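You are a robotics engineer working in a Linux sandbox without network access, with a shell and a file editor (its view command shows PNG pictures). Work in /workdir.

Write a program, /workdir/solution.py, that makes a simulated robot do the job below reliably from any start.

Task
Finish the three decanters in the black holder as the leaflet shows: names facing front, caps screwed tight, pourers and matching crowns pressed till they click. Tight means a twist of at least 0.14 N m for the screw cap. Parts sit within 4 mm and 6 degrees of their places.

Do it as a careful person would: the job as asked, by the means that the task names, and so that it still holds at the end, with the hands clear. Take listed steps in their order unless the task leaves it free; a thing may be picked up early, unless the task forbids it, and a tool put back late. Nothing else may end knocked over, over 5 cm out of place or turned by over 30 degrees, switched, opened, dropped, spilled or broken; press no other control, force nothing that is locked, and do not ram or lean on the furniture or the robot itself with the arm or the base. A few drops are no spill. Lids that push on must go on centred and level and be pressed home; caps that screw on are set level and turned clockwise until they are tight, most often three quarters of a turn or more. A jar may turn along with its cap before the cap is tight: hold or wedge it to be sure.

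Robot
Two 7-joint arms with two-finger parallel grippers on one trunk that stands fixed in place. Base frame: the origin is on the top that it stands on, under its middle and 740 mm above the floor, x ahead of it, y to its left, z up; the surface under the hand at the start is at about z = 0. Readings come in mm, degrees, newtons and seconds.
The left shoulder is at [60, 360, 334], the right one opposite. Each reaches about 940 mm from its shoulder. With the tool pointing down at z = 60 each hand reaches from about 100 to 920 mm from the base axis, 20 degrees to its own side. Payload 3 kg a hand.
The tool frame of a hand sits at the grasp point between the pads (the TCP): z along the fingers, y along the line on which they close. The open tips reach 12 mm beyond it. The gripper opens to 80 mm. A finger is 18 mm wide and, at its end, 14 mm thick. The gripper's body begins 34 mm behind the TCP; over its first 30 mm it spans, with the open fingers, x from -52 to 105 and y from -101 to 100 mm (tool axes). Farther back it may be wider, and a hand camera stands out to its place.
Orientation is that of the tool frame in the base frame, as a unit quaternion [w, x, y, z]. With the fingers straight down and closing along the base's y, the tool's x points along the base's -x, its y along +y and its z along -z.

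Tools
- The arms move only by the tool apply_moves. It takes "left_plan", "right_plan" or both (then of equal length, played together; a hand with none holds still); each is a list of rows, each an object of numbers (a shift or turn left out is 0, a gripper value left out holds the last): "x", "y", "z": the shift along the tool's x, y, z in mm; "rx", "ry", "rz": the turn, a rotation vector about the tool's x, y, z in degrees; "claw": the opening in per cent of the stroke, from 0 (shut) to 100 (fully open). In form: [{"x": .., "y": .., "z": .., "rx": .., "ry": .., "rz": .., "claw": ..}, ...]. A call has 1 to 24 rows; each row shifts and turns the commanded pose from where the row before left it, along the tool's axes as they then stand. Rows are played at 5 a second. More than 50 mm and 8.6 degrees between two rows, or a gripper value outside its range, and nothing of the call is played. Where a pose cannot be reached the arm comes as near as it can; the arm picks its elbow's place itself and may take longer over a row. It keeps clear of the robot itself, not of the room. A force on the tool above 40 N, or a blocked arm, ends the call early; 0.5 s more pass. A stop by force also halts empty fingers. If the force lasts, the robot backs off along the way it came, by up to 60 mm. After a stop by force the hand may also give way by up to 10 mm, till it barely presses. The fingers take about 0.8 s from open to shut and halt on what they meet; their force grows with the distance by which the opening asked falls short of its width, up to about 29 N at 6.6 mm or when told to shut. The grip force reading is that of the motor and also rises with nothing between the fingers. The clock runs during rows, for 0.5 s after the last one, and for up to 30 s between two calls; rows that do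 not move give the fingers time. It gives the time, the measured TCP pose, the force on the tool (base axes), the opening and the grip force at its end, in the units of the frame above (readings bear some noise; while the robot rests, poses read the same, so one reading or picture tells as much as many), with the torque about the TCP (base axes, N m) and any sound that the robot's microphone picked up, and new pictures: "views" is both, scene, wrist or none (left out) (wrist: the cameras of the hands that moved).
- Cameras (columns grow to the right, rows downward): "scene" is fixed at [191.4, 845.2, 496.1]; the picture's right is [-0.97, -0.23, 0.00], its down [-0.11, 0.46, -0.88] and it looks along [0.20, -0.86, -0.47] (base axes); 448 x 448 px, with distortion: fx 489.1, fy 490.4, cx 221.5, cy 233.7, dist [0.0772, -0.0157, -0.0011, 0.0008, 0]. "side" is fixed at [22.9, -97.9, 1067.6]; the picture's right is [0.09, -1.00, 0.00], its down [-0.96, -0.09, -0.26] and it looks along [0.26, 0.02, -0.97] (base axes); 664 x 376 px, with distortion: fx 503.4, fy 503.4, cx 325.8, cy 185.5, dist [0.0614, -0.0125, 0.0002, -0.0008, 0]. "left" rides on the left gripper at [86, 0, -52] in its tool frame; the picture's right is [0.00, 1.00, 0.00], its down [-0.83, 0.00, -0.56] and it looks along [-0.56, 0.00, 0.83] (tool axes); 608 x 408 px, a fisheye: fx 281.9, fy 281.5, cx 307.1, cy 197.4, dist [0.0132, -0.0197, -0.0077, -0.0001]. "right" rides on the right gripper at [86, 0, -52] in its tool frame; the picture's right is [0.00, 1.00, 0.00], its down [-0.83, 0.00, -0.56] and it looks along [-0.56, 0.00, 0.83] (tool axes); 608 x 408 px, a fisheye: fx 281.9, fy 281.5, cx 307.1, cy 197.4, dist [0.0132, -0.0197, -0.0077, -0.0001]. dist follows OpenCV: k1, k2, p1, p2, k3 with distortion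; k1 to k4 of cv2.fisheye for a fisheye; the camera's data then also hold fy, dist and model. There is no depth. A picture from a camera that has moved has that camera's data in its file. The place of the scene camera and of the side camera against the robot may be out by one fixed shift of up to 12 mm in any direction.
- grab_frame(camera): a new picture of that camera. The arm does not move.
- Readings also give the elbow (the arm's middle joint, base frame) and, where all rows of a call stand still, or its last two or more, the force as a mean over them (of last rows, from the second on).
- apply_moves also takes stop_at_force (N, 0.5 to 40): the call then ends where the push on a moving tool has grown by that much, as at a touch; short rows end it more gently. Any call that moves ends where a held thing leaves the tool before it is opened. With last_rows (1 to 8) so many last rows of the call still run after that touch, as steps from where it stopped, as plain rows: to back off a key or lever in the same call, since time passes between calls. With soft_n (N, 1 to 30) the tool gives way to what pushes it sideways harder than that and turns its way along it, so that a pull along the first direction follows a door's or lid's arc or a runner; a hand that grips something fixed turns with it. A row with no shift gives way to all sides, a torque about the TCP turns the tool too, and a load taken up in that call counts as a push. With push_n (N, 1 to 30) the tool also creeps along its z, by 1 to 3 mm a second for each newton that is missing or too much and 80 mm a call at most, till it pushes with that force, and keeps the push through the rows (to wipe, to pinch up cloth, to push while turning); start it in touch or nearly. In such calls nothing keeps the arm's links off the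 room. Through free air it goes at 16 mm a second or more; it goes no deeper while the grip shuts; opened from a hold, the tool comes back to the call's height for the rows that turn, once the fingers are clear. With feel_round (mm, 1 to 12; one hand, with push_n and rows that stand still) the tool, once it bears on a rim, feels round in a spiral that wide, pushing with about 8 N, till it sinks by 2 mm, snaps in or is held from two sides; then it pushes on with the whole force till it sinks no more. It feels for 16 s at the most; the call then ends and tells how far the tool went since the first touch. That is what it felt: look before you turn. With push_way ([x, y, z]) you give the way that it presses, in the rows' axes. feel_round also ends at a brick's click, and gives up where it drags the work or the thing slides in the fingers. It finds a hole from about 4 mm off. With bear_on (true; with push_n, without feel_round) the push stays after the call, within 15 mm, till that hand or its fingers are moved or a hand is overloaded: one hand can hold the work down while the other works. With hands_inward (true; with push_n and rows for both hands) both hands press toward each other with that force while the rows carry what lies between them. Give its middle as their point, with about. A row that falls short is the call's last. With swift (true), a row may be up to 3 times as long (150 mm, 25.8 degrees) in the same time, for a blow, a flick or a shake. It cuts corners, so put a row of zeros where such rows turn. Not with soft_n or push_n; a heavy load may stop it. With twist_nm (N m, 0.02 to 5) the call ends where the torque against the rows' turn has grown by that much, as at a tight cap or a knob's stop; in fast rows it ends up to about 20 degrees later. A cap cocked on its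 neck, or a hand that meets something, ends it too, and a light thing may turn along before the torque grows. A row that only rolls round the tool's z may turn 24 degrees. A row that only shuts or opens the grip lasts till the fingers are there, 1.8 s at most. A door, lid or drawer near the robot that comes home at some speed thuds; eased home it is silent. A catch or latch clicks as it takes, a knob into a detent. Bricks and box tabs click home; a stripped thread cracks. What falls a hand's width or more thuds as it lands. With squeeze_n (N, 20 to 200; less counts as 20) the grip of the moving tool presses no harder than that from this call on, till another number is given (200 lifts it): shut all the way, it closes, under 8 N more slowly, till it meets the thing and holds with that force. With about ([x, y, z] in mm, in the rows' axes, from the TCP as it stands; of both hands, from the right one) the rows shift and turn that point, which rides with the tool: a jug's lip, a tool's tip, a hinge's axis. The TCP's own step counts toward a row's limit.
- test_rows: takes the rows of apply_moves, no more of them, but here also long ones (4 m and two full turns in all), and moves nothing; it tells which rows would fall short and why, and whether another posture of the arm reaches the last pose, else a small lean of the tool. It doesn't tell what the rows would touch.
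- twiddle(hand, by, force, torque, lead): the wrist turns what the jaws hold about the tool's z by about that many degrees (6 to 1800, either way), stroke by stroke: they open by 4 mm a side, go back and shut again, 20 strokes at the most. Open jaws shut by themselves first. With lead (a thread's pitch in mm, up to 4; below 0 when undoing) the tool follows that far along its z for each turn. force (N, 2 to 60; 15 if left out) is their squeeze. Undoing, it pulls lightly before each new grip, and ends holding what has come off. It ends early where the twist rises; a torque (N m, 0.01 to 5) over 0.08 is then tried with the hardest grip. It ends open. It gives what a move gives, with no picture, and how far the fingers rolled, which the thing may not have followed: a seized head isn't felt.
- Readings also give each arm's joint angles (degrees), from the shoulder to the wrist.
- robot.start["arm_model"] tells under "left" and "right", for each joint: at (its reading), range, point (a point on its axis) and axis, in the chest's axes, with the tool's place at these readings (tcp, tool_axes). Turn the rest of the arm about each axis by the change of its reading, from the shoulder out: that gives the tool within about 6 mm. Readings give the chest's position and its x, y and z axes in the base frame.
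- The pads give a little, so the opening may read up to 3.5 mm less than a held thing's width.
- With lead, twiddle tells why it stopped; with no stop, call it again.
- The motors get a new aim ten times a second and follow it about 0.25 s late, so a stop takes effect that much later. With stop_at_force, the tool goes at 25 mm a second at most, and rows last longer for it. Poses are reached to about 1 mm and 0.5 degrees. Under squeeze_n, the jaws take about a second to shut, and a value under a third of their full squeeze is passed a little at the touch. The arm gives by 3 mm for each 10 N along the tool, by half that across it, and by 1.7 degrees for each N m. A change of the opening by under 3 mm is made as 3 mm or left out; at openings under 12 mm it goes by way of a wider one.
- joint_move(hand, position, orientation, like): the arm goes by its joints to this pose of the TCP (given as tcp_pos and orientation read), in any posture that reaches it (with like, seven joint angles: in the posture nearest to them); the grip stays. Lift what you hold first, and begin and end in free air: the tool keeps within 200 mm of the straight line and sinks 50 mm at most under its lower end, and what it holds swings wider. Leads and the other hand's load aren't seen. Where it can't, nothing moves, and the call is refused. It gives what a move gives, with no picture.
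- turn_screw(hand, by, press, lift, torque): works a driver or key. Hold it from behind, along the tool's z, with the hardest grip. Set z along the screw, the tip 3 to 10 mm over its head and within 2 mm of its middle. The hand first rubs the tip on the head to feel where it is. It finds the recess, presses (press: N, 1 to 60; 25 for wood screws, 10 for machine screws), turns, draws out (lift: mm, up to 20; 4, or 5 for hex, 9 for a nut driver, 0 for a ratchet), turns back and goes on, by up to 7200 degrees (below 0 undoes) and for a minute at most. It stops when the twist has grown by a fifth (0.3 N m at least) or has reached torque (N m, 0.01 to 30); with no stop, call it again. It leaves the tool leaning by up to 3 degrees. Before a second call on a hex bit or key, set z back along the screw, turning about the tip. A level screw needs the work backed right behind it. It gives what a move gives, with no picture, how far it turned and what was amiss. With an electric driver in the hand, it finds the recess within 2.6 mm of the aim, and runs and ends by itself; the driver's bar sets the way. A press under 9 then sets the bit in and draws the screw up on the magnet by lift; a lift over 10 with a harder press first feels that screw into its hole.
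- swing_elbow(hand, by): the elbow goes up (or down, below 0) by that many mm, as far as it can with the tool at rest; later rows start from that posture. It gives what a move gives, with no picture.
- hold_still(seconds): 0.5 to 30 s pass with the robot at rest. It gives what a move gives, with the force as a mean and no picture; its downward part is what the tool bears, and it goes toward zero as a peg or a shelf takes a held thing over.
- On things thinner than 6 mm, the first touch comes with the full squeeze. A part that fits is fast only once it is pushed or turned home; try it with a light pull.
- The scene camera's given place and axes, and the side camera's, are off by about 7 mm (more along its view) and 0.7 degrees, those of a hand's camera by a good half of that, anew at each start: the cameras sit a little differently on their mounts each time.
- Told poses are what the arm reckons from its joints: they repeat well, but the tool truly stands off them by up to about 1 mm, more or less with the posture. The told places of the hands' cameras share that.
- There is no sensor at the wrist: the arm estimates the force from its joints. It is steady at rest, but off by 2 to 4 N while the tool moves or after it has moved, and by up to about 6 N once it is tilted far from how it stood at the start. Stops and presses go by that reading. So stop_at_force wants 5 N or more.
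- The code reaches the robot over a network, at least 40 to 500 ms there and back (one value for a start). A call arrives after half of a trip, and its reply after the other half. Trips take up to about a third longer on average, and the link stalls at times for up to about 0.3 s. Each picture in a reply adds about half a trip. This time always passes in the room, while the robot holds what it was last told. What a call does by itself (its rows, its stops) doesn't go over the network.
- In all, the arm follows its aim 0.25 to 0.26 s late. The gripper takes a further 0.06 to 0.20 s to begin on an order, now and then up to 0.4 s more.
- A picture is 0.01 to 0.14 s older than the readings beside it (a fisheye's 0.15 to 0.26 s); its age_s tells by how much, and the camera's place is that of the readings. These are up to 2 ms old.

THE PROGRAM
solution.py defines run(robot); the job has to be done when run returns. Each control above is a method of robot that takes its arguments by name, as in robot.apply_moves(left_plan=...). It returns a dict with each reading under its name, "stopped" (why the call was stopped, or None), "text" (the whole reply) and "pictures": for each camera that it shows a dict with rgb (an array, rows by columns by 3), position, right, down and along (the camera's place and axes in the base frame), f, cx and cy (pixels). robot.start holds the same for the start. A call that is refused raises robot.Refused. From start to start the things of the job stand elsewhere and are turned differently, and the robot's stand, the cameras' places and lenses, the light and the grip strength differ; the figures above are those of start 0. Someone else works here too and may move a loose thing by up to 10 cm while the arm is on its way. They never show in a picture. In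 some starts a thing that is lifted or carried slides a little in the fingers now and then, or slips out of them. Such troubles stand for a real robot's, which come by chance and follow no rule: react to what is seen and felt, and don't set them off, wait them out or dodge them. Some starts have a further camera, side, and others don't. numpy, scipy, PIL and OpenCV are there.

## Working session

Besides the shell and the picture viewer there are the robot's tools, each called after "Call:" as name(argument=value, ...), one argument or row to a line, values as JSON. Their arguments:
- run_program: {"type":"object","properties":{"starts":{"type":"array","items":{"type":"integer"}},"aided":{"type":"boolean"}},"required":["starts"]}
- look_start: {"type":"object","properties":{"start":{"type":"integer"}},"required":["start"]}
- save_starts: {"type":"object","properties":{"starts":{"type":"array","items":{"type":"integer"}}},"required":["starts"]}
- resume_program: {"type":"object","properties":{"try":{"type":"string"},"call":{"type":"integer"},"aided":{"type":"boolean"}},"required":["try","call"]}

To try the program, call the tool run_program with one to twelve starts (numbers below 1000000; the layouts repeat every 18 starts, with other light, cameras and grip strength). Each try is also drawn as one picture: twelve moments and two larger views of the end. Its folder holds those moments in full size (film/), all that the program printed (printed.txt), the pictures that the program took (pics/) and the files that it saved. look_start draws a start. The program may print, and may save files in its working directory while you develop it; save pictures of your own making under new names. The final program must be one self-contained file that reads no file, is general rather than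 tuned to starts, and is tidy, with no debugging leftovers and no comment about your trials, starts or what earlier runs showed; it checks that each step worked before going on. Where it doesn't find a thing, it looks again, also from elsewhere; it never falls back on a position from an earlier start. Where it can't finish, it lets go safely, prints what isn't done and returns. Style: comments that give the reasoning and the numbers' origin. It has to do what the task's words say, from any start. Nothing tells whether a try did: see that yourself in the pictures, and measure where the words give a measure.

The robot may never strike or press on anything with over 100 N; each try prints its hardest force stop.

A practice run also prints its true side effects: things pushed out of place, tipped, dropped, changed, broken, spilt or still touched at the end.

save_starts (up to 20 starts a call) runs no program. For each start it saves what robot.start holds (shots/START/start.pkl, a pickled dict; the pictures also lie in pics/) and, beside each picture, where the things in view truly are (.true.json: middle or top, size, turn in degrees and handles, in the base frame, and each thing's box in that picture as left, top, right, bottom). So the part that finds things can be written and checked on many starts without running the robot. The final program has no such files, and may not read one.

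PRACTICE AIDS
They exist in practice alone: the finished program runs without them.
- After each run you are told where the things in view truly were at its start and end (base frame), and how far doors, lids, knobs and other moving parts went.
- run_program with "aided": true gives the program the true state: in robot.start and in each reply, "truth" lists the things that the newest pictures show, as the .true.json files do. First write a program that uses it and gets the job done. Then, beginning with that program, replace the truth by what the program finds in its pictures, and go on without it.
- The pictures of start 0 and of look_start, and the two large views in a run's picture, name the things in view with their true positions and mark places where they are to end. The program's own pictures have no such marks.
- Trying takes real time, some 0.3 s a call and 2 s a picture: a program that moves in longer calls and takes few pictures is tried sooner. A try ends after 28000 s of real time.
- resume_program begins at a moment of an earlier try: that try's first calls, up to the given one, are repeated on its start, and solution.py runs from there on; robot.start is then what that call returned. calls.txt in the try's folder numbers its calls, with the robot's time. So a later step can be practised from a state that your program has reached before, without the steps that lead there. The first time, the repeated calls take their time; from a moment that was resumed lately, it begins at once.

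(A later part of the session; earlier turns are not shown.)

```bash
cd /workdir && cat src/d_room.py
```

```text
# ---------------------------------------------------------------------- room

COLOURS = ('red', 'blue', 'green')   # the leaflet's order of the decanters, from left to right
NEEDED = ([(kind, colour) for kind in ('decanter', 'crown') for colour in COLOURS]
          + 3 * [('collar', 'gold'), ('pourer', 'pale'), ('cap', 'gold')])
LIKELY = 0.5    # a part scores 0.7 or more in likeness, other patches of colour 0.4 at most
GONE = 0.3      # a part scores 0.45 even in a poor view, the bare place 0.2 at most
MARGIN = 18     # kept all round the arm on its way
# The holder is screwed to the bench. Seen from it, in x, y and z: the wall behind, the one on
# the right, and the equipment on the next bench to the left.
SURROUNDINGS = [((455, 500), (-900, 900), (0, 1500)), ((-600, 500), (-650, -600), (0, 1500)),
                ((70, 500), (670, 1200), (0, 330))]
SAFE_HEIGHT = 410   # with the TCP this high the hand passes over everything, the leaflet too


class Room:
    """Where everything is, how to get an arm past it, and how to look for what is missing."""

    def __init__(self, robot):
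        self.arms = [Arm(robot, side) for side in ('left', 'right')]
        self.table = fixture((-300, 1000), (-1000, 1000), (-50, 0))
        # The camera post that stands between the arms' feet.
        self.mast = Thing('mast', 'pale', pieces=[box((-60, 88), (-30, 30), (0, 105)), lathe((55, 0), (55, 60)),
                                                  lathe((32, 0), (32, 1100))])
        # Till the holder tells better, the wall on the right is taken to be close by.
        wall = min(-540, carried(self.arms[1].pose, HAND_SKIN)[:, 1].min() - MARGIN)
        self.walls = [fixture((-300, 800), (wall - 50, wall), (0, 1500))]
        self.unknown = [fixture((220, 800), (-700, 700), (0, 290))]   # not yet looked at
        self.holder = self.rack = self.leaflet = None
        self.loose = []
        self.last_seen = []   # where parts were that have gone since
        self.in_turn = None   # the kind of part that is being put on
        self.stacks = {colour: [] for colour in COLOURS}   # what stands in each pocket

    def things(self, but=None):
        """All that may be in the way of a hand or of a look."""
        mounted = [part for stack in self.stacks.values() for part in stack]
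        every = [self.holder, self.rack, self.leaflet, self.mast, *self.walls, *self.loose, *mounted]
        every += [thing for arm in self.arms for thing in (arm.base, arm.held)]
        return [thing for thing in every if thing and thing is not but]

    def pocket(self, colour):
        """The pose of a decanter in its pocket; its x faces, with the name, look to front and back."""
        return self.holder.pose @ frame((0, POCKET_PITCH * (1 - COLOURS.index(colour)), STEPS['decanter'].home))

    def seat(self, colour, height):
        """An upright pose on the axis of a colour's decanter, or of its empty pocket."""
        stack = self.stacks[colour]
        at = carried(stack[0].pose, 130 * Z) if stack else self.pocket(colour)[:3, 3]
        return frame((at[0], at[1], height), self.pocket(colour)[:3, :3])

    # ---- moving

    def obstacles(self, arm, but=None):
        """The other arm counts as resting, since it is sent there before this one moves."""
        things = [thing for thing in self.things(but) if thing is not arm.held]
        return things + self.unknown + [self.table] + [other.resting for other in self.arms if other is not arm]

    @staticmethod
    def link_gap(arm, joints, things):
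        """The balls round the links are generous by about 10 mm."""
        return 10 + clearance(*arm.chain.links(joints), [thing for thing in things if thing is not arm.base])

    @staticmethod
    def legs(arm, start, end, hold):
        """Cut a move into legs short enough for joint_move to go directly; an upright load stays so."""
        count = int(np.ceil((np.abs(end - start) / [45, 45, 45, 45, 45, 45, 95]).max()))
        way = list(np.linspace(start, end, max(count, 1) + 1))
        upright = hold is not None and all(tilt(arm.chain.forward(joints)[0] @ hold) < 10 for joints in (start, end))
        for k in range(1, count if upright else 0):
            tool = arm.chain.forward(way[k])[0]
            load = tool @ hold
            if tilt(load) > 5:
                tool[:3, :3] = spin(unit(np.cross(load[:3, 2], Z)), tilt(load)) @ tool[:3, :3]
                level = arm.chain.easiest(tool, way[k])
                way[k] = way[k] if level is None else level
        return way

    def route(self, arm, start, goal, load=None, hold=None):
        """A short, low and clear way between two postures, as a list of postures; or None.

        If the direct way is blocked, it leads through poses over its ends and in between. The
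        shortest chain of these is checked, and links that fail are struck out one by one.
        """
        things = self.obstacles(arm, load)
        points = [HAND_SKIN, finger_skin(STEPS[load.kind].width if load else 80)]
        if load:
            points += [carried(hold, skin(*np.c_[piece.min(0), piece.max(0)], step=13)) for piece in load.pieces]
        points = np.vstack(points)

        def gap(joints):
            tool = arm.chain.forward(joints)[0]
            return tool, clearance(carried(tool, points), 0, things, self.link_gap(arm, joints, things))

        def clear(joints):
            # Over its two ends a way can't be roomier than they are; the margin grows from there.
            tool, room = gap(joints)
            needed = [least - 0.3 * abs(least) - 1 + 0.2 * apart(tool, end) for end, least in ends]
            return room >= min(MARGIN, *needed)

        @lru_cache(maxsize=None)
        def link(i, j):
            way = self.legs(arm, nodes[i], nodes[j], hold)
            if any(map(arm.shuns, way[1:])):
                return None
            checks = np.vstack([np.linspace(a, b, int(np.abs((b - a) / [2, 2, 3, 2, 4, 4, 8]).max()) + 2)[1:]
                                for a, b in zip(way, way[1:])])
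            return way[1:] if all(clear(joints) for first in (2, 0, 3, 1) for joints in checks[first::4]) else None

        nodes, ends = [start, goal], [gap(start), gap(goal)]
        if link(0, 1) or arm.shuns(goal):
            return link(0, 1)
        for joints, (tool, _), (far, _) in zip((start, goal), ends, ends[::-1]):
            poses = [raised(tool, up) for up in (35, 70, 110, 150, 200, 270)]
            for share, height in itertools.product((0.25, 0.55), (130, 200, 250, 300, 350, SAFE_HEIGHT)):
                x, y = tool[:2, 3] + share * (far - tool)[:2, 3]
                poses.append(frame((max(x, 200 + 180 * share), y, height), tool[:3, :3]))
            postures = [arm.chain.easiest(pose, joints) for pose in poses]
            nodes += [posture for posture in postures if posture is not None and clear(posture)]
        heights = np.array([arm.chain.forward(joints)[0][2, 3] for joints in nodes])
        lengths = np.linalg.norm((np.array(nodes)[:, None] - nodes) * [1, 1, 1, 1, 0.5, 0.5, 0.3], axis=2)
        lengths = 10 + lengths * (1 + (heights[:, None] + heights) / 600)
        while True:
            before = dijkstra(lengths, indices=0, return_predecessors=True)[1]
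            if before[1] < 0:
                return None
            chain = [1]
            while chain[0] != 0:
                chain.insert(0, before[chain[0]])
            blocked = next((pair for pair in zip(chain, chain[1:]) if not link(*pair)), None)
            if blocked is None:
                return [joints for pair in zip(chain, chain[1:]) for joints in link(*pair)]
            lengths[blocked] = lengths[blocked[::-1]] = np.inf

    def travel(self, arm, goal):
        for mover, posture in [(other, other.rest) for other in self.arms if other is not arm] + [(arm, goal)]:
            if np.abs(mover.joints - posture).max() < 2:
                continue
            way = self.route(mover, mover.joints, posture, mover.held, mover.hold if mover.held else None)
            if way is None:
                raise Setback(f'the {mover.side} arm has no clear way')
            for joints in way:
                mover.swing(joints)

    # ---- looking

    def look_from(self, pose, arms):
        """A list with the view from a tool pose; it is empty if no arm gets there with ease.

        No hand goes behind the robot, where no camera has looked.
        """
        options = [(arm, arm.chain.easiest(pose)) for arm in arms if not arm.held and pose[0, 3] > 0]
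        options = [(arm.chain.strain(joints)[0], arm, joints) for arm, joints in options if joints is not None]
        for strain, arm, joints in sorted(options, key=lambda option: option[0] + 1.5 * option[1].at_rest):
            things, hand = self.obstacles(arm), carried(pose, np.vstack([HAND_SKIN, finger_skin(80)]))
            room = clearance(hand, 0, things, self.link_gap(arm, joints, things))
            if strain < 4 and room > MARGIN and self.route(arm, arm.joints, joints):
                with suppress(Refusal):
                    self.travel(arm, joints)
                    return [arm.look()]
        return []

    def look_round(self, spot, headings, height=270, part=None):
        """Views of a place on the table, or of a part there; the camera's axis is 34 degrees off the tool's.

        Where no hand gets, or the part would be hidden, a view from nearby or from higher up will do.
        """
        views = []
        for yaw in headings:
            for up, turn, lean in itertools.product((0, 70, 140), (0, 25, -25), (0, -20, 15)):
                tool = frame(turn=tool_turn(yaw + turn, lean))
                offset, sight = (tool @ self.arms[0].mount)[:3, [3, 2]].T
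                eye = np.r_[spot[:2], 0] + sight * (height + up + offset[2]) / sight[2]
                if part and any((other.crossed(eye, part.middle[None], 0) < 1).any() for other in self.things(part)):
                    continue
                view = self.look_from(frame(eye - offset) @ tool, self.arms)
                views += view
                if view:
                    break
        return views

    def find_fixture(self, kind, colour, views, height, inner, outer, yaws):
        """The holder, rack or leaflet, by its colour and footprint; they match by 0.5 or more."""
        for spot in ((300, 0), (300, -300), (500, 0), (300, 300), None):
            pose, match = find_slab(views, colour, height, inner, outer, yaws)
            if match > 0.35:
                return Thing(kind, colour, pose)
            if spot:
                views += self.look_round(spot, (0, 90, -90), SAFE_HEIGHT)
        raise Setback(f'the {kind} is not to be seen')

    def survey(self):
        """Find everything, and calibrate both hand cameras on the holder."""
        for arm in self.arms:
            arm.glide(raised(arm.aim, max(SAFE_HEIGHT - arm.aim[2, 3], 1)))
        views = []
        for arm in self.arms:   # three views from above cover each arm's half of the table
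            for x, y, lean in ((400, 330, -25), (330, 170, -30), (330, 0, 0)):
                views += self.look_from(frame((x, y * arm.outward, SAFE_HEIGHT), tool_turn(0, lean)), [arm])
        # Each fixture is sought as its footprint with bare table round it; of the leaflet, its lower edge.
        any_way, facing = range(-90, 90, 3), range(-30, 31, 2)
        self.holder = self.find_fixture('holder', 'black', views, 15, (-42, 42, 184), (-70, 70, 212), any_way)
        self.leaflet = self.find_fixture('leaflet', 'pale', views, 0, (0, 40, 210), (-40, 40, 250), facing)
        self.leaflet.pose = self.leaflet.pose @ frame(turn=spin(Y, LEAFLET_LEAN))
        self.walls = [fixture(*spans, self.holder.pose) for spans in SURROUNDINGS]
        self.unknown = [fixture((100, 800), (-700, 700), (0, 140))]   # no part is taller

        # Only the last joint turns between these views, which parts the camera's error from the holder's place.
        over = self.holder.pose[:3, 3] + [15, 0, 230]
        for arm, yaw in itertools.product(reversed(self.arms), (30, -60, -150, -240)):
            views += self.look_from(frame(over, tool_turn(yaw * arm.outward)), [arm])
        fit(self.holder, views, (10, 10, 0, 0, 0, 3), reaches=(12, 8, 5, 3, 2, 2), mounts=self.arms)

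        self.rack = self.find_fixture('rack', 'wood', views, 14, (-22, 22, 85), (-42, 42, 105), any_way)
        fit(self.rack, views, (6, 6, 0, 0, 0, 3), self.things(self.rack))
        self.check_places(views)
        self.take_stock(views)
        self.unknown = []
        self.look_for_missing()

    def missing(self):
        missing = list(NEEDED)
        for thing in self.things():
            if (thing.kind, thing.colour) in missing:
                missing.remove((thing.kind, thing.colour))
        return missing

    def lose(self, part):
        self.loose.remove(part)
        self.last_seen.append(part.middle)

    def strike_out(self, views, reach=250):
        """Forget the loose parts that the views show to be gone from their places."""
        for part in list(self.loose):
            near = [view for view in views if apart(view.tool, part.pose) < reach]
            score = likeness(part, near, self.things(part))
            if score is not None and score < GONE:
                dbg(f'struck out {part} {score:.2f}', part)  #DBG
                self.lose(part)

    def lacks(self, part):
        """Whether such a part is missing, and its place not taken by another."""
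        return ((part.kind, part.colour) in self.missing()
                and all(np.linalg.norm(part.middle - other.middle) > 0.8 * part.size for other in self.loose))

    def check_places(self, views):
        """Add the pourers in the rack, and missing parts that have dropped onto a seat."""
        parts = [Thing('pourer', 'pale', self.rack.pose @ frame((0, slot * RACK_PITCH, 2))) for slot in (-1, 0, 1)]
        for (kind, colour), pocket in itertools.product(sorted(set(self.missing())), COLOURS):
            if self.in_turn == kind and len(self.stacks[pocket]) == list(STEPS).index(kind):
                parts.append(Thing(kind, colour, self.seat(pocket, STEPS[kind].rest)))
        for part in parts:
            if self.lacks(part) and (likeness(part, views, self.things()) or 0) > 0.6:   # a bare neck gets to 0.5
                self.loose.append(part)
                dbg(f'in place {part} {likeness(part, views, self.things(part)):.2f}', part)  #DBG

    def search(self, kinds, views, place):
        """Candidates for the missing parts of some kinds, the likeliest first."""
        found = [pair for kind, colour in sorted(set(self.missing())) if kind in kinds
                 for pair in search(kind, colour, views, self.things(), place)]
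        dbg(f'search {[(str(part), round(score, 2), part.middle.round().tolist()) for score, part in found]}')  #DBG
        return [part for score, part in sorted(found, key=lambda pair: -pair[0]) if score > LIKELY]

    def take_stock(self, views):
        """Add the parts that stand on the table. The tall ones come first, as they hide others."""
        for kinds in (('decanter',), ('crown',), ('cap', 'collar')):
            known = len(self.loose)
            for part in self.search(kinds, views, settle):
                if self.lacks(part) and clearance(np.r_[part.middle[:2], 5][None], 0, self.things()) > 5:
                    self.loose.append(part)
            for part in self.loose[known:]:
                if part.kind == 'decanter':   # once more, now that it is known which hides which
                    settle(part, views, self.things(part), (-12, 0, 12))
                    self.read_name(part, views)
                dbg(f'found {part} named {part.named:.1f}', part)  #DBG

    def examine(self, part):
        """Look at a part from close by, to see if it is there and how it stands or lies."""
        self.loose.append(part)
        views = self.look_round(part.middle, (45, 135, 225, 315), 140 + 0.7 * part.size, part)
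        if not views:
            self.lose(part)
            return
        others, expected = self.things(part), part.middle
        locate(part, views, others)
        if np.linalg.norm(part.middle - expected) > part.size / 2:   # once more, now centred on it
            locate(part, views, others)
        if not part.fallen and part.pose[2, 3] < 4:
            part.pose = part.resting(part.middle[:2], spin(Z, heading(part.pose[:3, 1])))
            if part.kind == 'decanter':
                settle(part, views, others, (-6, 0, 6))
                part.named = 0.0
                self.read_name(part, views)
        dbg(f'examined {part} in {len(views)} views: tilt {tilt(part.pose):.0f} az {heading(part.pose[:3, 2]):.0f} like {likeness(part, views, others)}', part)  #DBG
        if (likeness(part, views, others) or 0) < LIKELY or not on_map(part.middle[:2]):
            self.lose(part)
        self.strike_out(views)

    def read_name(self, decanter, views):
        """Add to what is known of the name's faces, and turn the pose so that they are its x faces."""
        evidence = decanter.named + name_evidence(decanter, views, self.things(decanter))
        if evidence < 0:
            decanter.pose = decanter.pose @ frame(turn=spin(Z, 90))
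        decanter.named = abs(evidence)

    def look_for_missing(self):
        """Look round where parts were last seen, then all over the table, till nothing is missing."""
        spots = self.last_seen[::-1]
        first = spots[0][:2] if spots else np.array([300, 0])
        spots += sorted(itertools.product((170, 420), (0, -220, 220, -440, 440)),
                        key=lambda spot: np.linalg.norm(first - spot))
        for spot in spots:
            if not self.missing():
                break
            views = self.look_round(spot, (0, 120, 240))
            self.strike_out(views, reach=300)
            self.check_places(views)
            for part in self.search(STEPS, views, locate):
                if self.lacks(part):
                    self.examine(part)
        self.last_seen = []
```

```bash
cd /workdir && cat src/e_job.py; cat src/zz_test.py src/z_debug.py
```

```text
# ----------------------------------------------------------------------- job

HOVER = 65      # this far above its grip the hand sees a part whole, with the tips clear of it
OVER_RIM = 24   # a part is brought this far over its seat's rim before the last look
TOUCH = 6       # the force reading wanders by up to 4 N
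TWIST = 0.25    # N m; 0.14 is asked for, the rest covers the error of the reading
THREAD = 3      # the cap's pitch
TRIES = 10      # at one step, before the job is given up
LYING = 20      # the cost of leaving a part lying; an easy grip costs about 1, a tight one 10
ELBOW_ROOM = 150   # a neighbour within this may keep the hand, which is 200 wide, from a part
# Where to try a part that lands on the rim, as (along the camera's view, across it, turned).
# The fits have about 1 mm of play; a square decanter that is turned by 3 degrees uses it all up.
NEARBY = [(0, 0), (-1.1, 0), (1.1, 0), (0, 1.1), (0, -1.1)]
ROUND_SHIFTS = [(*shift, 0) for shift in NEARBY] + list(lathe((2.2, 0), sides=8))
SQUARE_SHIFTS = [(*shift, 0) for shift in NEARBY] + [(*shift, turn) for shift in NEARBY for turn in (2.2, -2.2)]


def crowding(gap, ample):
    """The cost of a gap that is less than ample."""
    return 3 * max(1 - gap / ample, 0) ** 2 + 12 * max(1 - gap / 8, 0) ** 2 if gap > 2 else np.inf


def cheapest(choices):
    """The result of the cheapest choice, or None.

    Each choice is a generator that runs up its cost in stages, the quick ones first. Only the
    cheapest so far is taken further, so the first to get through is the best.
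    """
    queue = [(0.0, index, choice) for index, choice in enumerate(choices)]
    while queue and queue[0][0] < np.inf:
        cost, index, choice = queue[0]
        try:
            heapq.heapreplace(queue, (cost + next(choice), index, choice))
        except StopIteration as through:
            dbg(f'   cheapest {cost:.2f}')  #DBG
            return through.value
    return None


def tip_dip(lean):
    """How far the lowest corner of the finger tips hangs below the TCP."""
    return TIP * np.cos(np.radians(lean)) + 9 * abs(np.sin(np.radians(lean)))


def standing_grip(part, yaw, lean):
    """The tool's pose on a standing part; the tips go equally deep at any lean."""
    return frame(carried(part.pose, (STEPS[part.kind].grip - TIP + tip_dip(lean)) * Z), tool_turn(yaw, lean))


def fallen_grip(part, yaw, lean, up=0, down=0):
    """The tool's pose on a fallen part, and the opening that passes it.

    Closing across it, the outer half of the pads takes its waist, or a decanter's body some way
    down from there. Closing along it, they take its ends, high enough to meet the rim of its mouth.
    """
    turn, step = tool_turn(yaw, lean), STEPS[part.kind]
    corners = carried(part.pose, part.corners)
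    at, opening = carried(part.pose, (step.waist - down) * Z) - 4 * turn[:, 2], np.ptp(corners @ turn[:, 1]) + 15
    if part.kind == 'decanter':
        opening = 80 if down else step.opening - 4
    elif abs(turn[:, 1] @ part.pose[:3, 2]) > 0.6:
        at = part.middle + MOUTHS[part.kind][0][0, 0] * Z
    at[2] = max(at[2], corners[:, 2].min() + tip_dip(lean) + 2) + up
    return frame(at, turn), opening


def ways_down(part, hold):
    """The leans with which a held part can be set on the table, as (cost, lean), the best first.

    If it can't be stood up yet, lying is better than standing on its head.
    """
    ways, steady = [], STEPS[part.kind].steady
    for lean in range(-60, 61, 3):
        pose = part.resting((0, 0), tool_turn(0, lean) @ hold[:3, :3])
        tool, slant = pose @ inverse(hold), tilt(pose)
        if part.kind == 'collar':
            slant = min(slant, 180 - slant)
        if carried(tool, HAND_SKIN)[:, 2].min() > 4 and tool[2, 3] > tip_dip(lean):
            lying = LYING + ((slant - 90) / 15) ** 2 if 60 < slant < 120 else 2 * LYING
            ways.append(((5 * (slant / steady) ** 2 if slant < steady else lying) + (lean / 50) ** 2, lean))
    return sorted(ways)


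class Job:
    def __init__(self, robot):
        self.room = Room(robot)
        self.setback = None      # the latest, till the hands have recovered from it
        self.spots = Counter()   # how often something was set down on each spot of the table

    # ---- planning

    def approach(self, arm, kind, hold, colour):
        """The easiest way to hold a part over its seat: (cost, postures, the part's last yaw).

        A decanter can go in two ways round. Round parts go on in any turn, and two postures a
        quarter turn apart are chosen, for two looks at the decanter.
        """
        room, step = self.room, STEPS[kind]
        yaws = (0, 180) if kind == 'decanter' else range(0, 360, 30)
        seated = {yaw: room.seat(colour, step.home) @ frame(turn=spin(Z, yaw)) @ inverse(hold) for yaw in yaws}
        postures = {yaw: arm.chain.easiest(raised(seated[yaw], step.rim + OVER_RIM - step.home)) for yaw in yaws}
        beside = [part for other in COLOURS if other != colour for part in room.stacks[other]]
        options = []
        for yaw, turn in itertools.product(yaws, (0,) if kind == 'decanter' else (90, -90)):
            first, last = postures[(yaw + turn) % 360], postures[yaw]
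            if first is not None and last is not None and np.abs(first - last).max() < 120:
                cost = (arm.chain.strain([first, last]).mean() + ((last[6] - arm.chain.range[6].mean()) / 200) ** 2
                        + crowding(clearance(carried(seated[yaw], HAND_SKIN), 0, beside), 18))
                options.append((cost, [first, last] if turn else [last], yaw))
        return min(options, key=lambda option: option[0], default=(np.inf, None, None))

    def access(self, arm, tool, opening, part):
        """The costs of bringing a hand down to a part; returns the posture above it."""
        room = self.room
        hand, fingers = carried(tool, HAND_SKIN), finger_skin(opening)
        if not part.fallen:   # the very tips come close to the rack or the seat by design
            fingers = fingers[fingers[:, 2] < TIP - 5]
        near = [thing for thing in room.things(part) if thing is not arm.held]
        yield crowding(clearance(hand, 0, near), 25) if clearance(hand, 0, [part, room.table]) > 4 else np.inf
        fingers = carried(tool, fingers)
        passes = clearance(fingers, 0, [part]) > -1   # the fingers' boxes are 1 mm too large
        yield crowding(clearance(fingers, 0, near), 10) if passes else np.inf
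        joints = arm.chain.easiest(tool)
        yield np.inf if joints is None else arm.chain.strain(joints)[0]
        above, obstacles = arm.chain.easiest(raised(tool, HOVER), joints), room.obstacles(arm, part)
        yield np.inf if above is None else crowding(min(
            clearance(hand + HOVER * Z, 0, obstacles),
            *(room.link_gap(arm, posture, obstacles) for posture in (joints, above))), 35)
        return above

    def choose_grip(self, part, colour=None):
        """The grip that leaves most room and strains the joints least, here and where the part goes.

        Returns the arm, its posture above the part, the opening and the tool's pose; or None.
        Without a colour the part is only to be moved.
        """
        room = self.room

        @lru_cache(maxsize=None)
        def seating(arm, yaw, lean):
            return self.approach(arm, part.kind, inverse(standing_grip(part, yaw, lean)) @ part.pose, colour)

        def when_standing(arm, yaw, lean):
            yield (lean / 18) ** 2 + 0.3 * arm.at_rest
            tool, opening = standing_grip(part, yaw, lean), STEPS[part.kind].opening
            above = yield from self.access(arm, tool, opening, part)
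            if colour:
                cost, postures, _ = seating(arm, yaw if part.kind == 'decanter' else 0, lean)
                yield cost
                yield 0 if room.route(arm, above, postures[0], part, inverse(tool) @ part.pose) else np.inf
            yield 0 if room.route(arm, arm.joints, above) else np.inf
            return arm, above, opening, tool

        def when_fallen(arm, yaw, skew, lean, up, down):
            yield (up / 4) ** 2 + (lean / 50) ** 2 + (LYING + (skew / 15) ** 2 if skew else 0)
            tool, opening = fallen_grip(part, heading(part.pose[:3, 2]) + yaw + skew, lean, up, down)
            above = yield from self.access(arm, tool, opening, part)
            yield min(ways_down(part, inverse(tool) @ part.pose), default=(np.inf,))[0]
            yield 0 if room.route(arm, arm.joints, above) else np.inf
            return arm, above, opening, tool

        if not part.fallen:
            choices = itertools.product(room.arms, range(0, 360, 5), range(-40, 41, 5))
            return cheapest(itertools.starmap(when_standing, choices))
        # Where no square grip has room, the hand comes in askew and the pads turn the part square.
        yaws, skews, downs = range(0, 360, 90), range(-40, 41, 10), (0,)
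        if tilt(part.pose) > 165:
            yaws, skews = range(0, 360, 15), (0,)
        elif part.kind == 'decanter':
            yaws, skews, downs = (0, 180), (0, -15, 15), (0, 40, 70, 100)
        choices = itertools.product(room.arms, yaws, skews, range(-60, 61, 4), (0, 4), downs)
        return cheapest(itertools.starmap(when_fallen, choices))

    def choose_spot(self, arm, wanted):
        """Where to set the held part down: the spot, the tool's pose there and the posture above it; or None.

        A part that will still lie needs room for the grip that stands it up. One that was
        in the way of the wanted part goes well away from that.
        """
        room, part, hold = self.room, arm.held, arm.hold

        @lru_cache(maxsize=None)
        def spot_cost(spot):
            gap = clearance(np.array([[*spot, 10], [*spot, 60]]), part.size, room.things(part), 90)
            return 2 * crowding(gap, 90) + np.linalg.norm(part.middle[:2] - spot) / 250 + 2 * self.spots[spot]

        def stages(way, spot, yaw):
            yield way[0] + spot_cost(spot)
            placed = Thing(part.kind, pose=part.resting(spot, tool_turn(yaw, way[1]) @ hold[:3, :3]))
            tool = placed.pose @ inverse(hold)
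            yield crowding(clearance(carried(placed.pose, placed.corners), 0, room.things(part)), 30)
            above = yield from self.access(arm, tool, arm.opening, placed)
            if way[0] >= LYING:
                next_grip = fallen_grip(placed, heading(placed.pose[:3, 2]), -44)   # half of the quarter turn
                for cost in itertools.accumulate(self.access(arm, *next_grip, placed)):
                    if cost > LYING:
                        break
                yield min(cost, LYING)
            yield 0 if room.route(arm, arm.joints, above, part, hold) else np.inf
            return spot, tool, above

        # Far enough from the robot to be seen all round, and 150 mm from the bench's ends.
        spots = itertools.product(range(200, 540, 45), room.holder.pose[1, 3] + np.arange(-450, 451, 45))
        if wanted not in (None, part):
            spots = [spot for spot in spots if np.linalg.norm(wanted.middle[:2] - spot) > ELBOW_ROOM + part.size]
        choices = itertools.product(ways_down(part, hold)[:3], spots, range(0, 360, 30))
        return cheapest(itertools.starmap(stages, choices))

    # ---- picking up

    @staticmethod
    def come_down(arm, goal, point, heights):
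        """Stop at some heights over a goal, each time taking out what the stops so far were off by.

        Friction leaves the joints up to 2 mm short, by an amount that stays about the same while
        they keep their direction. `point` (tool axes) is the one that has to be right.
        """
        lag = None
        for height in heights:
            stop = frame(height * Z - (0 if lag is None else lag)) @ goal
            if not arm.glide(stop, step=20, stop_at_force=TOUCH + 3):
                return False
            off = carried(arm.pose, point) - carried(arm.aim, point)
            lag = off if lag is None else 0.7 * off + 0.3 * lag
        dbg(f'came down: off {(carried(arm.pose, point) - carried(goal, point) - height * Z).round(2)}')  #DBG
        return True

    def next_part(self, kind, colour):
        """A loose part for this step: of like parts one that blocks a seat, or a standing one, the least tried."""
        if self.room.last_seen:
            self.room.look_for_missing()
        wrong = set(COLOURS) - {colour}
        for _ in range(2):
            parts = [part for part in self.room.loose if part.kind == kind and part.colour not in wrong]
            if parts:
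                return min(parts, key=lambda part: (part.pose[2, 3] < 100, part.fallen, part.tried, -part.pose[1, 3]))
            self.room.look_for_missing()
        raise Setback(f'no {kind} is to be seen')

    def pick(self, part, arm, above, opening, tool):
        """Take a part and lift it; returns the arm that holds it."""
        room, step = self.room, STEPS[part.kind]
        dbg(f'pick {part} {arm.side} yaw {heading(-tool[:3, 0]):.0f} lean {np.degrees(np.arcsin(-tool[2, 0])):.0f} tilt {tilt(part.pose):.0f} opening {opening:.0f}', part)  #DBG
        room.travel(arm, above)
        arm.jaws(opening)

        # Someone may have moved it, or a neighbour, while the arm was on its way.
        view, planned = arm.look(), part.middle
        room.strike_out([view])
        if room.last_seen:
            raise Setback(f'something has been moved near the {part}')
        if part.kind == 'pourer' or part.fallen:
            fit(part, [view], (1.5, 1.5, 0, 0, 0, 0), room.things(part), (4, 3, 2), frame(planned))
        else:
            settle(part, [view], room.things(part), (-6, 0, 6))
        dbg(f'refit by {(part.middle - planned).round(1)} like {likeness(part, [view], room.things(part))}', part)  #DBG

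        if not self.come_down(arm, frame(part.middle - planned) @ tool, np.zeros(3), (30, 12, 0)):
            arm.barred.append(above)
            if arm.stopped:
                room.lose(part)
            raise Setback(f'the hand does not get down to the {part}')
        arm.jaws(0)
        if arm.width < EMPTY or not part.fallen and abs(arm.width - step.width) > 2.5:
            room.lose(part)
            raise Setback(f'the fingers closed on {arm.width} mm, which is not the {part}')
        room.loose.remove(part)
        arm.held, arm.hold = part, inverse(arm.pose) @ part.pose
        if abs(arm.hold[1, 2]) < 0.5:   # the fingers have centred it
            arm.hold[1, 3] -= carried(arm.hold, step.waist * Z)[1]
        if not arm.glide(raised(arm.aim, 22), step=8) or not arm.glide(raised(arm.aim, 25), step=25):
            raise Setback(f'the {part} did not come up')
        return arm

    def put_down(self, arm, wanted=None):
        """Set the held part on a free spot of the table, on its foot if the hand can turn it so far."""
        room, part = self.room, arm.held
        below = raised(arm.pose, -carried(part.pose, part.corners)[:, 2].min())   # the last resort
< truncated lines 279-309 >
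... at the {kind}')
                part = near.pop(0)
                grip = self.choose_grip(part)
            self.put_down(self.pick(part, *grip), wanted)
        raise Setback(f'the {kind} does not stand up')

    # ---- putting on

    def measure_hold(self, arm, view):
        """See how the part sits in the fingers; it can slide and swing only between their faces."""
        part, others = arm.held, self.room.things(arm.held)
        held, square = part.pose, part.kind == 'decanter'
        across = unit(np.cross(arm.pose[:3, 1], held[:3, 2]))
        pivot = frame(arm.pose[:3, 3], np.c_[across, np.cross(held[:3, 2], across), held[:3, 2]])
        agreeing = fit(part, [view], (1.5, 1, 0.4, 0.2, 0.3, 3 * square), others, (6, 3, 2), pivot)
        best = (1.5 * agreeing, part.pose)   # shading alone can make a false slide fit a third better
        dbg(f'   tight {agreeing}/{len(part.miss)} {(inverse(pivot) @ part.pose @ inverse(held) @ pivot)[:3, 3].round(1)}')  #DBG
        # A pourer's edges are too faint to tell a slide from the background: if it misses, it is taken anew.
        slides = itertools.product((-5, 0, 5), (-9, -4.5, 0, 4.5), (-10, 0, 10)) if part.kind != 'pourer' else ()
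        for x, z, swing in slides:
            part.pose = pivot @ nudge(np.array([x, 0, z, 0, swing, 0])) @ inverse(pivot) @ held
            agreeing = fit(part, [view], (4, 1, 4, 0.3, 6, 3 * square), others, (9, 4, 2), pivot)
            best = max(best, (agreeing, part.pose), key=lambda pair: pair[0])
        part.pose = best[1]
        arm.hold = inverse(arm.pose) @ part.pose
        change = inverse(pivot) @ part.pose @ inverse(held) @ pivot
        dbg(f'hold n {best[0]:.0f} change {change[:3, 3].round(1)} {turn_vector(change[:3, :3]).round(1)} like {likeness(part, [view], others)}', part)  #DBG
        return np.linalg.norm(change[:3, 3]) > 4 or tilt(change) > 3

    def lower(self, arm, height, force=TOUCH, step=5):
        """Lower the held part's foot towards a height. True if it got there without a touch."""
        return arm.glide(raised(arm.aim, height - (arm.aim @ arm.hold)[2, 3]), step=step, stop_at_force=force)

    def line_up(self, arm, colour):
        """Bring the held part over its seat and measure both; returns the tool's pose at the rim."""
        room, part = self.room, arm.held
        for _ in range(3):
            _, postures, yaw = self.approach(arm, part.kind, arm.hold, colour)
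            if postures is None:
                raise Setback(f'the {arm.side} arm does not reach the {colour} pocket')
            views = []
            for joints in postures:
                room.travel(arm, joints)
                views.append(arm.look())
            if not self.measure_hold(arm, views[-1]):
                break
        room.strike_out(views)
        if part.kind != 'decanter':
            # Each view tells best what lies across it; with both, the arm's own error drops out.
            decanter = room.stacks[colour][0]
            before = decanter.pose  #DBG
            fit(decanter, views, (1.5, 1.5, 0, 0, 0, 2), room.things(decanter))
            dbg(f'seat moved {(decanter.pose - before)[:2, 3].round(2)}', decanter)  #DBG
        return room.seat(colour, STEPS[part.kind].rim) @ frame(turn=spin(Z, yaw)) @ inverse(arm.hold)

    def set_on(self, arm, colour):
        """Lower the held part past the rim of its seat till it rests.

        If it lands on the rim it is lifted and tried a little to one side: sliding it across
        would drag the decanter, which stands only 20 mm deep in its pocket.
        """
        part, step = arm.held, STEPS[arm.held.kind]
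        goal = self.line_up(arm, colour)
        ahead, jams = unit(np.cross(goal[:3, 1], Z)), 0
        if part.kind == 'crown':   # its outline puts it 0.6 mm nearer to the camera than it is
            goal = frame(-0.6 * ahead) @ goal
        for along, across, turn in SQUARE_SHIFTS if part.kind == 'decanter' else ROUND_SHIFTS:
            arm.heard = ''
            tool = (frame(along * ahead + across * np.cross(Z, ahead)) @ goal
                    @ arm.hold @ frame(turn=spin(Z, turn)) @ inverse(arm.hold))
            if self.come_down(arm, tool, arm.hold[:3, 3], (12, 7, 3)) and self.lower(arm, step.rim - 5, step=1.5):
                self.lower(arm, step.rest - 4, step=4)
            height = part.pose[2, 3]
            dbg(f'touched at {height:.1f} rest {step.rest} shift {along:.1f},{across:.1f},{turn:.0f} off {((part.pose - goal @ arm.hold)[:3, 3] @ np.c_[ahead, np.cross(Z, ahead)]).round(1)} heard {arm.heard.strip()}', part)  #DBG
            if height < step.rest + 3:
                return
            arm.glide(raised(arm.aim, step.rim + 18 - height), step=8)
            jams += height < step.rim - 8
            if jams == 2:   # it gets past the rim and sticks, so it is askew in the fingers
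                break
        raise Setback(f'the {part} does not go on')

    def press_home(self, arm):
        """Press till the part clicks, harder each time; push fits take up to 30 N.

        The arm gives 3 mm for 10 N, so it aims that much deeper.
        """
        for force in (22, 28, 34):
            if 'snap' in arm.heard or 'click' in arm.heard:
                return
            self.lower(arm, arm.held.pose[2, 3] - 4 - 0.3 * force, force, step=2)
            arm.glide(arm.pose)
        if 'snap' not in arm.heard and 'click' not in arm.heard:
            raise Setback(f'the {arm.held} did not click')

    def screw_tight(self, arm, cap):
        """Turn the cap that rests on the thread; the square pocket keeps the decanter from turning."""
        upright = frame(cap.pose[:3, 3] + (STEPS['cap'].rest - STEPS['cap'].home + STEPS['cap'].grip) * Z,
                        tool_turn(heading(-arm.pose[:3, 0])))
        if tilt(upright @ inverse(arm.pose)) > 2 or np.linalg.norm((upright - arm.pose)[:3, 3]) > 1.5:
            arm.glide(upright)
        top, rolled, tight = arm.pose[2, 3], 0, False
        while not tight and rolled < 2000:
            reply = arm.call('twiddle', hand=arm.side, by=1080, force=15, torque=TWIST, lead=THREAD)
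            arm.aim, tight = arm.pose, 'torque asked' in (arm.stopped or '')
            rolled += max(float(reply.get('fingers rolled', 0)), 100)
        dbg(f'screwed, rolled {rolled} sunk {top - arm.pose[2, 3]:.1f}')  #DBG
        if not tight or rolled < 500 or top - arm.pose[2, 3] < 1.5:   # the thread has two turns
            # It is cocked or has not caught. Undone, it stays in the fingers and can be taken anew.
            arm.call('twiddle', hand=arm.side, by=-1440, force=15, torque=2 * TWIST, lead=-THREAD)
            arm.aim = arm.pose
            arm.jaws(0)
            arm.held, arm.hold = cap, inverse(standing_grip(cap, 0, 0)) @ cap.pose
            raise Setback('the cap did not come tight')

    def inspect(self, arm, stack):
        """Step back and see that the last part sits where it should, and a decanter's name faces front."""
        room, part = self.room, stack[-1]
        arm.glide(raised(arm.pose, HOVER + 10), step=20)
        views, others = [arm.look()], room.things(part)
        if part.kind == 'decanter':
            views += room.look_round(part.middle, (180,)) or room.look_round(part.middle, (0,))
            fit(part, views, (1, 1, 0, 0, 0, 2), others)
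            dbg(f'name {name_evidence(part, views, others):.2f}')  #DBG
        room.strike_out(views)
        score = likeness(part, views, others)
        dbg(f'mounted {part} like {score}', part)  #DBG
        if score is not None and score < GONE:
            room.last_seen.append(stack.pop().middle)
            raise Setback(f'the {part} is not on its seat')
        if part.kind == 'decanter' and name_evidence(part, views, others) < -0.3:
            part.named = 0.0
            room.read_name(part, views)
            room.loose.append(stack.pop())
            raise Setback(f'the name on the {part} faces sideways')

    def mount(self, kind, colour):
        """One step of the leaflet, for one decanter."""
        room, step = self.room, STEPS[kind]
        room.in_turn = kind
        arm = self.fetch(kind, colour)
        part = arm.held
        self.set_on(arm, colour)
        if kind in ('pourer', 'crown'):
            self.press_home(arm)
        arm.held = None
        arm.jaws(step.opening)
        part.pose = room.seat(colour, step.home)
        if kind == 'cap':
            self.screw_tight(arm, part)
        room.stacks[colour].append(part)
        self.inspect(arm, room.stacks[colour])

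    def recover(self):
        """Open empty fingers and get the hands up; set down what they hold, to take it anew."""
        for arm in self.room.arms:
            if not arm.held and arm.width < arm.opening - 5:
                arm.jaws(arm.opening)
            if arm.pose[2, 3] < 230:
                arm.glide(raised(arm.pose, 40), step=10)
            if arm.held:
                self.put_down(arm)

    def attempt(self, task, *arguments):
        """Try a task, after recovering from the setback before; True if it worked."""
        try:
            if self.setback:
                self.recover()
            self.setback = None
            task(*arguments)
        except (Setback, ValueError, cv2.error) as setback:   # the latter: a picture showed too little
            self.setback = setback
            if isinstance(setback, Slipped):
                self.room.last_seen.append(setback.part.middle)
            print(setback)
            dbg(f'SETBACK {setback}', getattr(setback, 'part', None))  #DBG
        return not self.setback

    def withdraw(self):
        for arm in self.room.arms:
            self.room.travel(arm, arm.rest)

    def undone(self):
        return [(kind, colour) for index, kind in enumerate(STEPS) for colour in reversed(COLOURS)
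                if len(self.room.stacks[colour]) <= index]

    def finish(self):
        """Work through the leaflet, as far as it goes.

        The leaflet leaves the order of the decanters free, so one that gives trouble waits
        for the others, whose parts are then out of the way.
        """
        failures = Counter()
        if any(self.attempt(self.room.survey) for _ in range(TRIES)):
            while steps := self.undone():
                step = min((step for step in steps if step[0] == steps[0][0]), key=failures.__getitem__)
                if failures[step] == TRIES:
                    break
                failures[step] += not self.attempt(self.mount, *step)
        any(self.attempt(self.withdraw) for _ in range(TRIES))


def run(robot):
    job = Job(robot)
    job.finish()
    undone = ', '.join(f'{kind} ({colour})' for kind, colour in job.undone())
    print(f'not done: {undone}' if undone else 'done')

def run(robot):
    job = Job(robot); room = job.room
    rng = np.random.default_rng(int(abs(robot.start['left_tcp_pos'][1]) * 10))
    state = dict(left=5, armed=None)
    real_set_on, real_swing = job.set_on, Arm.swing
    def drop(arm):
        part = arm.held; state['armed'] = None; state['left'] -= 1
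        dbg(f'DROP {part} from {part.middle.round()}')
        arm.held = None
        arm.play([{'claw': (arm.width + 7) / 0.8}]); arm.call('hold_still', seconds=0.5); arm.play([{'claw': 0}])
        raise Slipped(part)
    def set_on(arm, colour):
        if state['left'] and rng.random() < (0.15 if arm.held.kind == 'decanter' else 0.35):
            state['armed'] = rng.choice([0, 1, 1, 1])
            if state['armed'] == 0: drop(arm)
        return real_set_on(arm, colour)
    def swing(arm, joints):
        if state['armed'] and arm.held:
            real_swing(arm, arm.joints + rng.uniform(0.2, 0.8) * (joints - arm.joints)); drop(arm)
        real_swing(arm, joints)
    real_call = Arm.call
    def call(arm, control, **a):
        reply = real_call(arm, control, **a)
        if False and not state.get('undone'):
            state['undone'] = True; reply = dict(reply); reply['fingers rolled'] = 100
        return reply
    Arm.call = call
    job.set_on, Arm.swing = set_on, swing
    job.finish()
    undone = ', '.join(f'{kind} ({colour})' for kind, colour in job.undone())
    print(f'not done: {undone}' if undone else 'done')


import pickle, time as _time
_T = dict(n=0, t0=_time.time(), truth=None, f=None, calls=0)
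_NM = {'decanter': '%s decanter', 'crown': '%s crown', 'cap': 'screw cap', 'collar': 'neck collar', 'pourer': 'pourer'}
def _w(s):
    if _T['f'] is None: _T['f'] = open('log.txt', 'w')
    _T['f'].write(s + '\n'); _T['f'].flush()
def dbg(msg, part=None):
    if part is not None:
        msg += f' | at {part.middle.round(1).tolist()}'
        if part.kind == 'decanter': msg += f' yaw {turn_vector(part.pose[:3, :3])[2]:.1f}'
        T = _T['truth']
        if T:
            T = T.get('things', T) if isinstance(T, dict) else T
            c = [t for t in T if t['name'] == _NM[part.kind].replace('%s', part.colour)]
            if c:
                t = min(c, key=lambda t: np.linalg.norm(np.array(t['centre']) - part.middle))
                msg += f' true {t["centre"]} yaw {t["yaw"]} tilt {t["tilt"]}'
    _w(msg)
def trace_call(arm, control, arguments, reply):
    _T['calls'] += 1
    if reply.get('truth'): _T['truth'] = reply['truth']
    plan = arguments.get(arm.side + '_plan')
    d = ''
    if plan: d = f'{len(plan)}x' + str({k: round(v, 1) for k, v in plan[0].items() if abs(v) > .05 or k == 'claw'}).replace("'", '').replace(' ', '')
    opt = {k: v for k, v in arguments.items() if not k.endswith('_plan') and k not in ('hand', 'position', 'orientation', 'like', 'seconds')}
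    ex = {k[:34]: str(v)[:160] for k, v in reply.items() if not k.startswith(('left_', 'right_', 'chest', 'stop', 'head')) and 'joints allow' not in k and k not in ('text', 'pictures', 'truth', 'time')}
    if 'like' in arguments and np.abs(arm.joints - arguments['like']).max() > 4: ex['LIKE'] = np.round(arguments['like']).tolist()
    if control != 'hold_still':
        _w(f'   . #{_T["calls"]} {reply["time"]:.0f} {arm.side[0]} {control[:5]} {d} {opt or ""} at {arm.pose[:3, 3].round(1).tolist()} j {arm.joints.round().astype(int).tolist()} F {arm.force.tolist()} T {reply[arm.side + "_torque"]} w {arm.width} {(reply.get("stopped") or "")[:160]} {ex or ""}')
def trace_view(arm, reply):
    _T['n'] += 1; _T['calls'] += 1; _T['truth'] = reply.get('truth')
    pickle.dump(dict(pic=reply['pictures'][arm.side], side=arm.side, pose=arm.pose, width=arm.width, joints=arm.joints, mount=arm.mount, truth=reply.get('truth'),
                     held=arm.held and (arm.held.kind, arm.held.colour), hold=arm.hold,
                     things=[(t.kind, t.colour, t.pose) for t in _T['room'].things() if t.kind in SHAPES]), open(f'v{_T["n"]:03d}.pkl', 'wb'))
    _w(f'   . view {_T["n"]} real {_time.time() - _T["t0"]:.0f} s')
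_init = Room.__init__
def _init2(self, robot):
    _init(self, robot); _T['room'] = self
Room.__init__ = _init2
```

```bash
cd /workdir && cat src/a_things.py
```

```text
"""Finish three decanters in their holder, as the leaflet shows.

The leaflet's order is kept: decanters, collars, pourers, screw caps, crowns.
Everything is found with the two hand cameras, which are first calibrated on the
holder. Each part is measured again just before it is gripped, and once more in
the fingers, together with its seat, just before it goes on. Heights, clicks, the
twist and a last look tell whether a step has worked.

Lengths are in mm, angles in degrees, forces in N. A pose is a 4 x 4 matrix in the
base frame; a thing's pose sits in the middle of its foot, with z along its axis.
"""
import heapq
import itertools
from collections import Counter, namedtuple
from contextlib import suppress
from functools import lru_cache

import cv2
import numpy as np
from scipy import ndimage, optimize
from scipy.sparse.csgraph import dijkstra
from scipy.spatial.transform import Rotation

Y, Z = np.eye(3)[1:]
CROSS = np.cross(np.eye(3), np.eye(3)[:, None])   # CROSS @ a @ b is the cross product of a and b


class Setback(Exception):
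    """A step has not worked; the text says why."""


class Refusal(Setback):
    """The robot has refused a call, and nothing has moved."""


class Slipped(Setback):
    def __init__(self, part):
        super().__init__(f'the {part} has slipped out of the fingers')
        self.part = part


# ------------------------------------------------------------------ geometry

def spin(axis, degrees):
    """Rotation matrix about a unit axis, or a stack of them for an array of angles."""
    k = CROSS @ axis
    t = np.radians(degrees)[..., None, None]
    return np.eye(3) + np.sin(t) * k + (1 - np.cos(t)) * (k @ k)


def frame(at=(0, 0, 0), turn=np.eye(3)):
    pose = np.eye(4)
    pose[:3, :3], pose[:3, 3] = turn, at
    return pose


def nudge(six):
    """The pose for a shift and a rotation vector."""
    return frame(six[:3], Rotation.from_rotvec(six[3:], degrees=True).as_matrix())


def turn_vector(turn):
    return Rotation.from_matrix(turn).as_rotvec(degrees=True)


def inverse(pose):
    return frame(-pose[:3, 3] @ pose[:3, :3], pose[:3, :3].T)


def carried(pose, points):
    return points @ pose[:3, :3].T + pose[:3, 3]


def raised(pose, by):
    return frame(by * Z) @ pose


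def apart(a, b):
    """Distance between two poses, seen from above."""
    return float(np.linalg.norm(a[:2, 3] - b[:2, 3]))


def tilt(pose):
    return float(np.degrees(np.arccos(np.clip(pose[2, 2], -1, 1))))


def heading(direction):
    return float(np.degrees(np.arctan2(direction[1], direction[0])))


def unit(v):
    return v / (np.linalg.norm(v, axis=-1, keepdims=True) + 1e-12)


def tool_turn(yaw, lean=0):
    """Fingers down, the camera looking towards yaw; a lean swings the fingers that way too."""
    return spin(Z, yaw) @ spin(Y, -lean) @ np.diag([-1.0, 1.0, -1.0])


def lathe(*profile, sides=40):
    """Corner points of a round solid from (radius, height) pairs."""
    a = np.arange(sides) * 2 * np.pi / sides
    return np.vstack([np.c_[r * np.cos(a), r * np.sin(a), np.full(sides, z)] for r, z in profile])


def block(corner, *profile):
    """Corner points of a solid with rounded uprights from (half x, half y, height) triples."""
    a = np.radians([0, 22.5, 45, 67.5, 90])
    layers = [np.c_[hx + corner * (np.cos(a) - 1), hy + corner * (np.sin(a) - 1), np.full(5, z)]
              for hx, hy, z in profile]
    return np.vstack([layer * [sx, sy, 1] for layer in layers for sx in (1, -1) for sy in (1, -1)])


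def box(xs, ys, zs):
    return np.array(list(itertools.product(xs, ys, zs)), float)


def skin(xs, ys, zs, step):
    """Points all over the faces of a box."""
    spans = np.array([xs, ys, zs], float)
    grid = box(*(np.linspace(a, b, int(np.ceil(abs(b - a) / step)) + 1) for a, b in spans))
    return grid[(grid[:, :, None] == spans).any((1, 2))]


# -------------------------------------------------------------------- things

# For clearances and lines of sight a convex piece is wrapped in planes with these normals.
FACETS = unit(np.vstack([lathe((1, 0), sides=16), lathe((1, 1), (1, -1), sides=8), Z, -Z]))

POCKET_PITCH = 110   # between the holder's three pockets
RACK_PITCH = 55      # between the pourers in their rack
LEAFLET_LEAN = 36    # back from the upright

# Each thing as convex pieces, measured from its outline in pictures taken all round it.
SHAPES = {
    'decanter': [np.vstack([block(6.5, (24.3, 24.3, 0), (25.8, 25.8, 2), (25.8, 25.8, 101), (25.3, 25.3, 103.5),
                                  (24.4, 24.4, 105)), lathe((13, 110))]),
                 lathe((12.5, 106), (12.5, 136))],
    'collar': [lathe((20.5, 0), (20.9, 0.4), (20.9, 11.6), (20.5, 12))],
    'pourer': [lathe((12, 11), (12, 20.9)), lathe((7.6, 20.9), (6.2, 26.2)), lathe((7.7, 0), (9, 11))],
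    'cap': [lathe((16.1, 0), (16.6, 0.5), (16.6, 33), (16, 34.5), (14.8, 35.2))],
    'crown': [lathe((20.4, 0), (20.8, 0.4), (20.8, 42), (19.6, 44.1), (17.5, 45), (10, 46.5), (1, 47))],
    'holder': [box((-41.9, 41.9), (-185.2, 185.2), (0, 5.7))]
              + [box((-38.4, 38.4), (y - 40.5, y + 40.5), (5.7, 28.1)) for y in (-POCKET_PITCH, 0, POCKET_PITCH)],
    'rack': [block(1, (22, 85.5, 0), (22, 85.5, 14))],
    'leaflet': [box((0, 150), (-210, 210), (0, 327))],   # with the stand behind it
}
# The rims of the openings, and the pourer's shoulder.
MOUTHS = {'decanter': [], 'collar': [lathe((13, 0)), lathe((13, 12))], 'pourer': [lathe((4.5, 26.2))],
          'cap': [lathe((12.5, 0))], 'crown': [lathe((16.5, 0))]}
POURER_RINGS = MOUTHS['pourer'] + [lathe((12, 20.9))]

# For each kind of part, in the leaflet's order: the TCP's height over its foot, the width read
# when it is gripped there, and the opening that passes it; the height of its waist, by which it
# is taken when it has fallen, and the tilt from which it drops onto its foot (three quarters of
# that at which it tips). Then the height of its foot where it would meet the rim of its seat,
# where it comes to rest inside, and where it is home; these were felt with the hand.
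Step = namedtuple('Step', 'grip width opening waist steady rim rest home')
STEPS = {
    'decanter': Step(124, 23.4, 56, 122, 17, 31, 8, 8),
    'collar': Step(14, 40.2, 62, 6, 55, 144, 114, 114),
    'pourer': Step(27, 22.4, 42, 16, 17, 144, 133.5, 132),
    'cap': Step(28, 32.2, 52, 20, 26, 159, 134.5, 128),
    'crown': Step(34, 40.6, 60, 26, 26, 163, 127, 126),
}


class Thing:
    """Something in the room: its kind, colour and shape, and where it is believed to be."""

    def __init__(self, kind, colour=None, pose=np.eye(4), pieces=None):
        self.kind, self.colour, self.pose = kind, colour, pose
        self.named = 0.0   # for a decanter: how sure it is that the name is on its x faces
        self.tried = 0     # how often a hand has gone for it
        self.pieces = SHAPES[kind] if pieces is None else pieces
        self.planes = np.array([(piece @ FACETS.T).max(0) for piece in self.pieces])
        self.corners = np.vstack(self.pieces)
        self.heart = (self.corners.min(0) + self.corners.max(0)) / 2
        self.size = np.linalg.norm(self.corners - self.heart, axis=1).max()

    def __str__(self):
        return f'{self.colour} {self.kind}' if self.kind in ('decanter', 'crown') else self.kind

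    @property
    def middle(self):
        return carried(self.pose, self.heart)

    @property
    def fallen(self):
        return tilt(self.pose) > 10

    def resting(self, spot, turn, height=0):
        """Its pose in some turn, with its middle over a spot and its lowest point at a height."""
        return frame([*(spot - turn[:2] @ self.heart), height - (self.corners @ turn[2]).min()], turn)

    def distance(self, point):
        """How far a point is from each piece, at the least."""
        return (FACETS @ ((point - self.pose[:3, 3]) @ self.pose[:3, :3]) - self.planes).max(1)

    def crossed(self, eye, points, margin):
        """Where the lines from the eye (0) to the points (1) enter each piece; inf if they don't."""
        back = inverse(self.pose)
        eye = carried(back, eye)
        slope = (carried(back, points) - eye) @ FACETS.T + 1e-9
        entries = []
        for heights in self.planes + margin - eye @ FACETS.T:
            hits = heights / slope
            enter, leave = np.where(slope < 0, hits, 0).max(1), np.where(slope > 0, hits, np.inf).min(1)
            entries.append(np.where(enter < leave, enter, np.inf))
        return np.array(entries)


def fixture(xs, ys, zs, pose=np.eye(4)):
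    return Thing('fixture', 'pale', pose, [box(xs, ys, zs)])


def clearance(points, radii, things, enough=40.0):
    """The smallest gap between some balls and some things, counted up to `enough`."""
    centre = points.mean(0)
    span = (np.linalg.norm(points - centre, axis=1) + radii).max()
    for thing in things:
        near = thing.planes[thing.distance(centre) < span + enough]
        if len(near):
            heights = FACETS @ thing.pose[:3, :3].T @ (points - thing.pose[:3, 3]).T
            enough = min(enough, *(((heights - planes[:, None]).max(0) - radii).min() for planes in near))
    return enough
```

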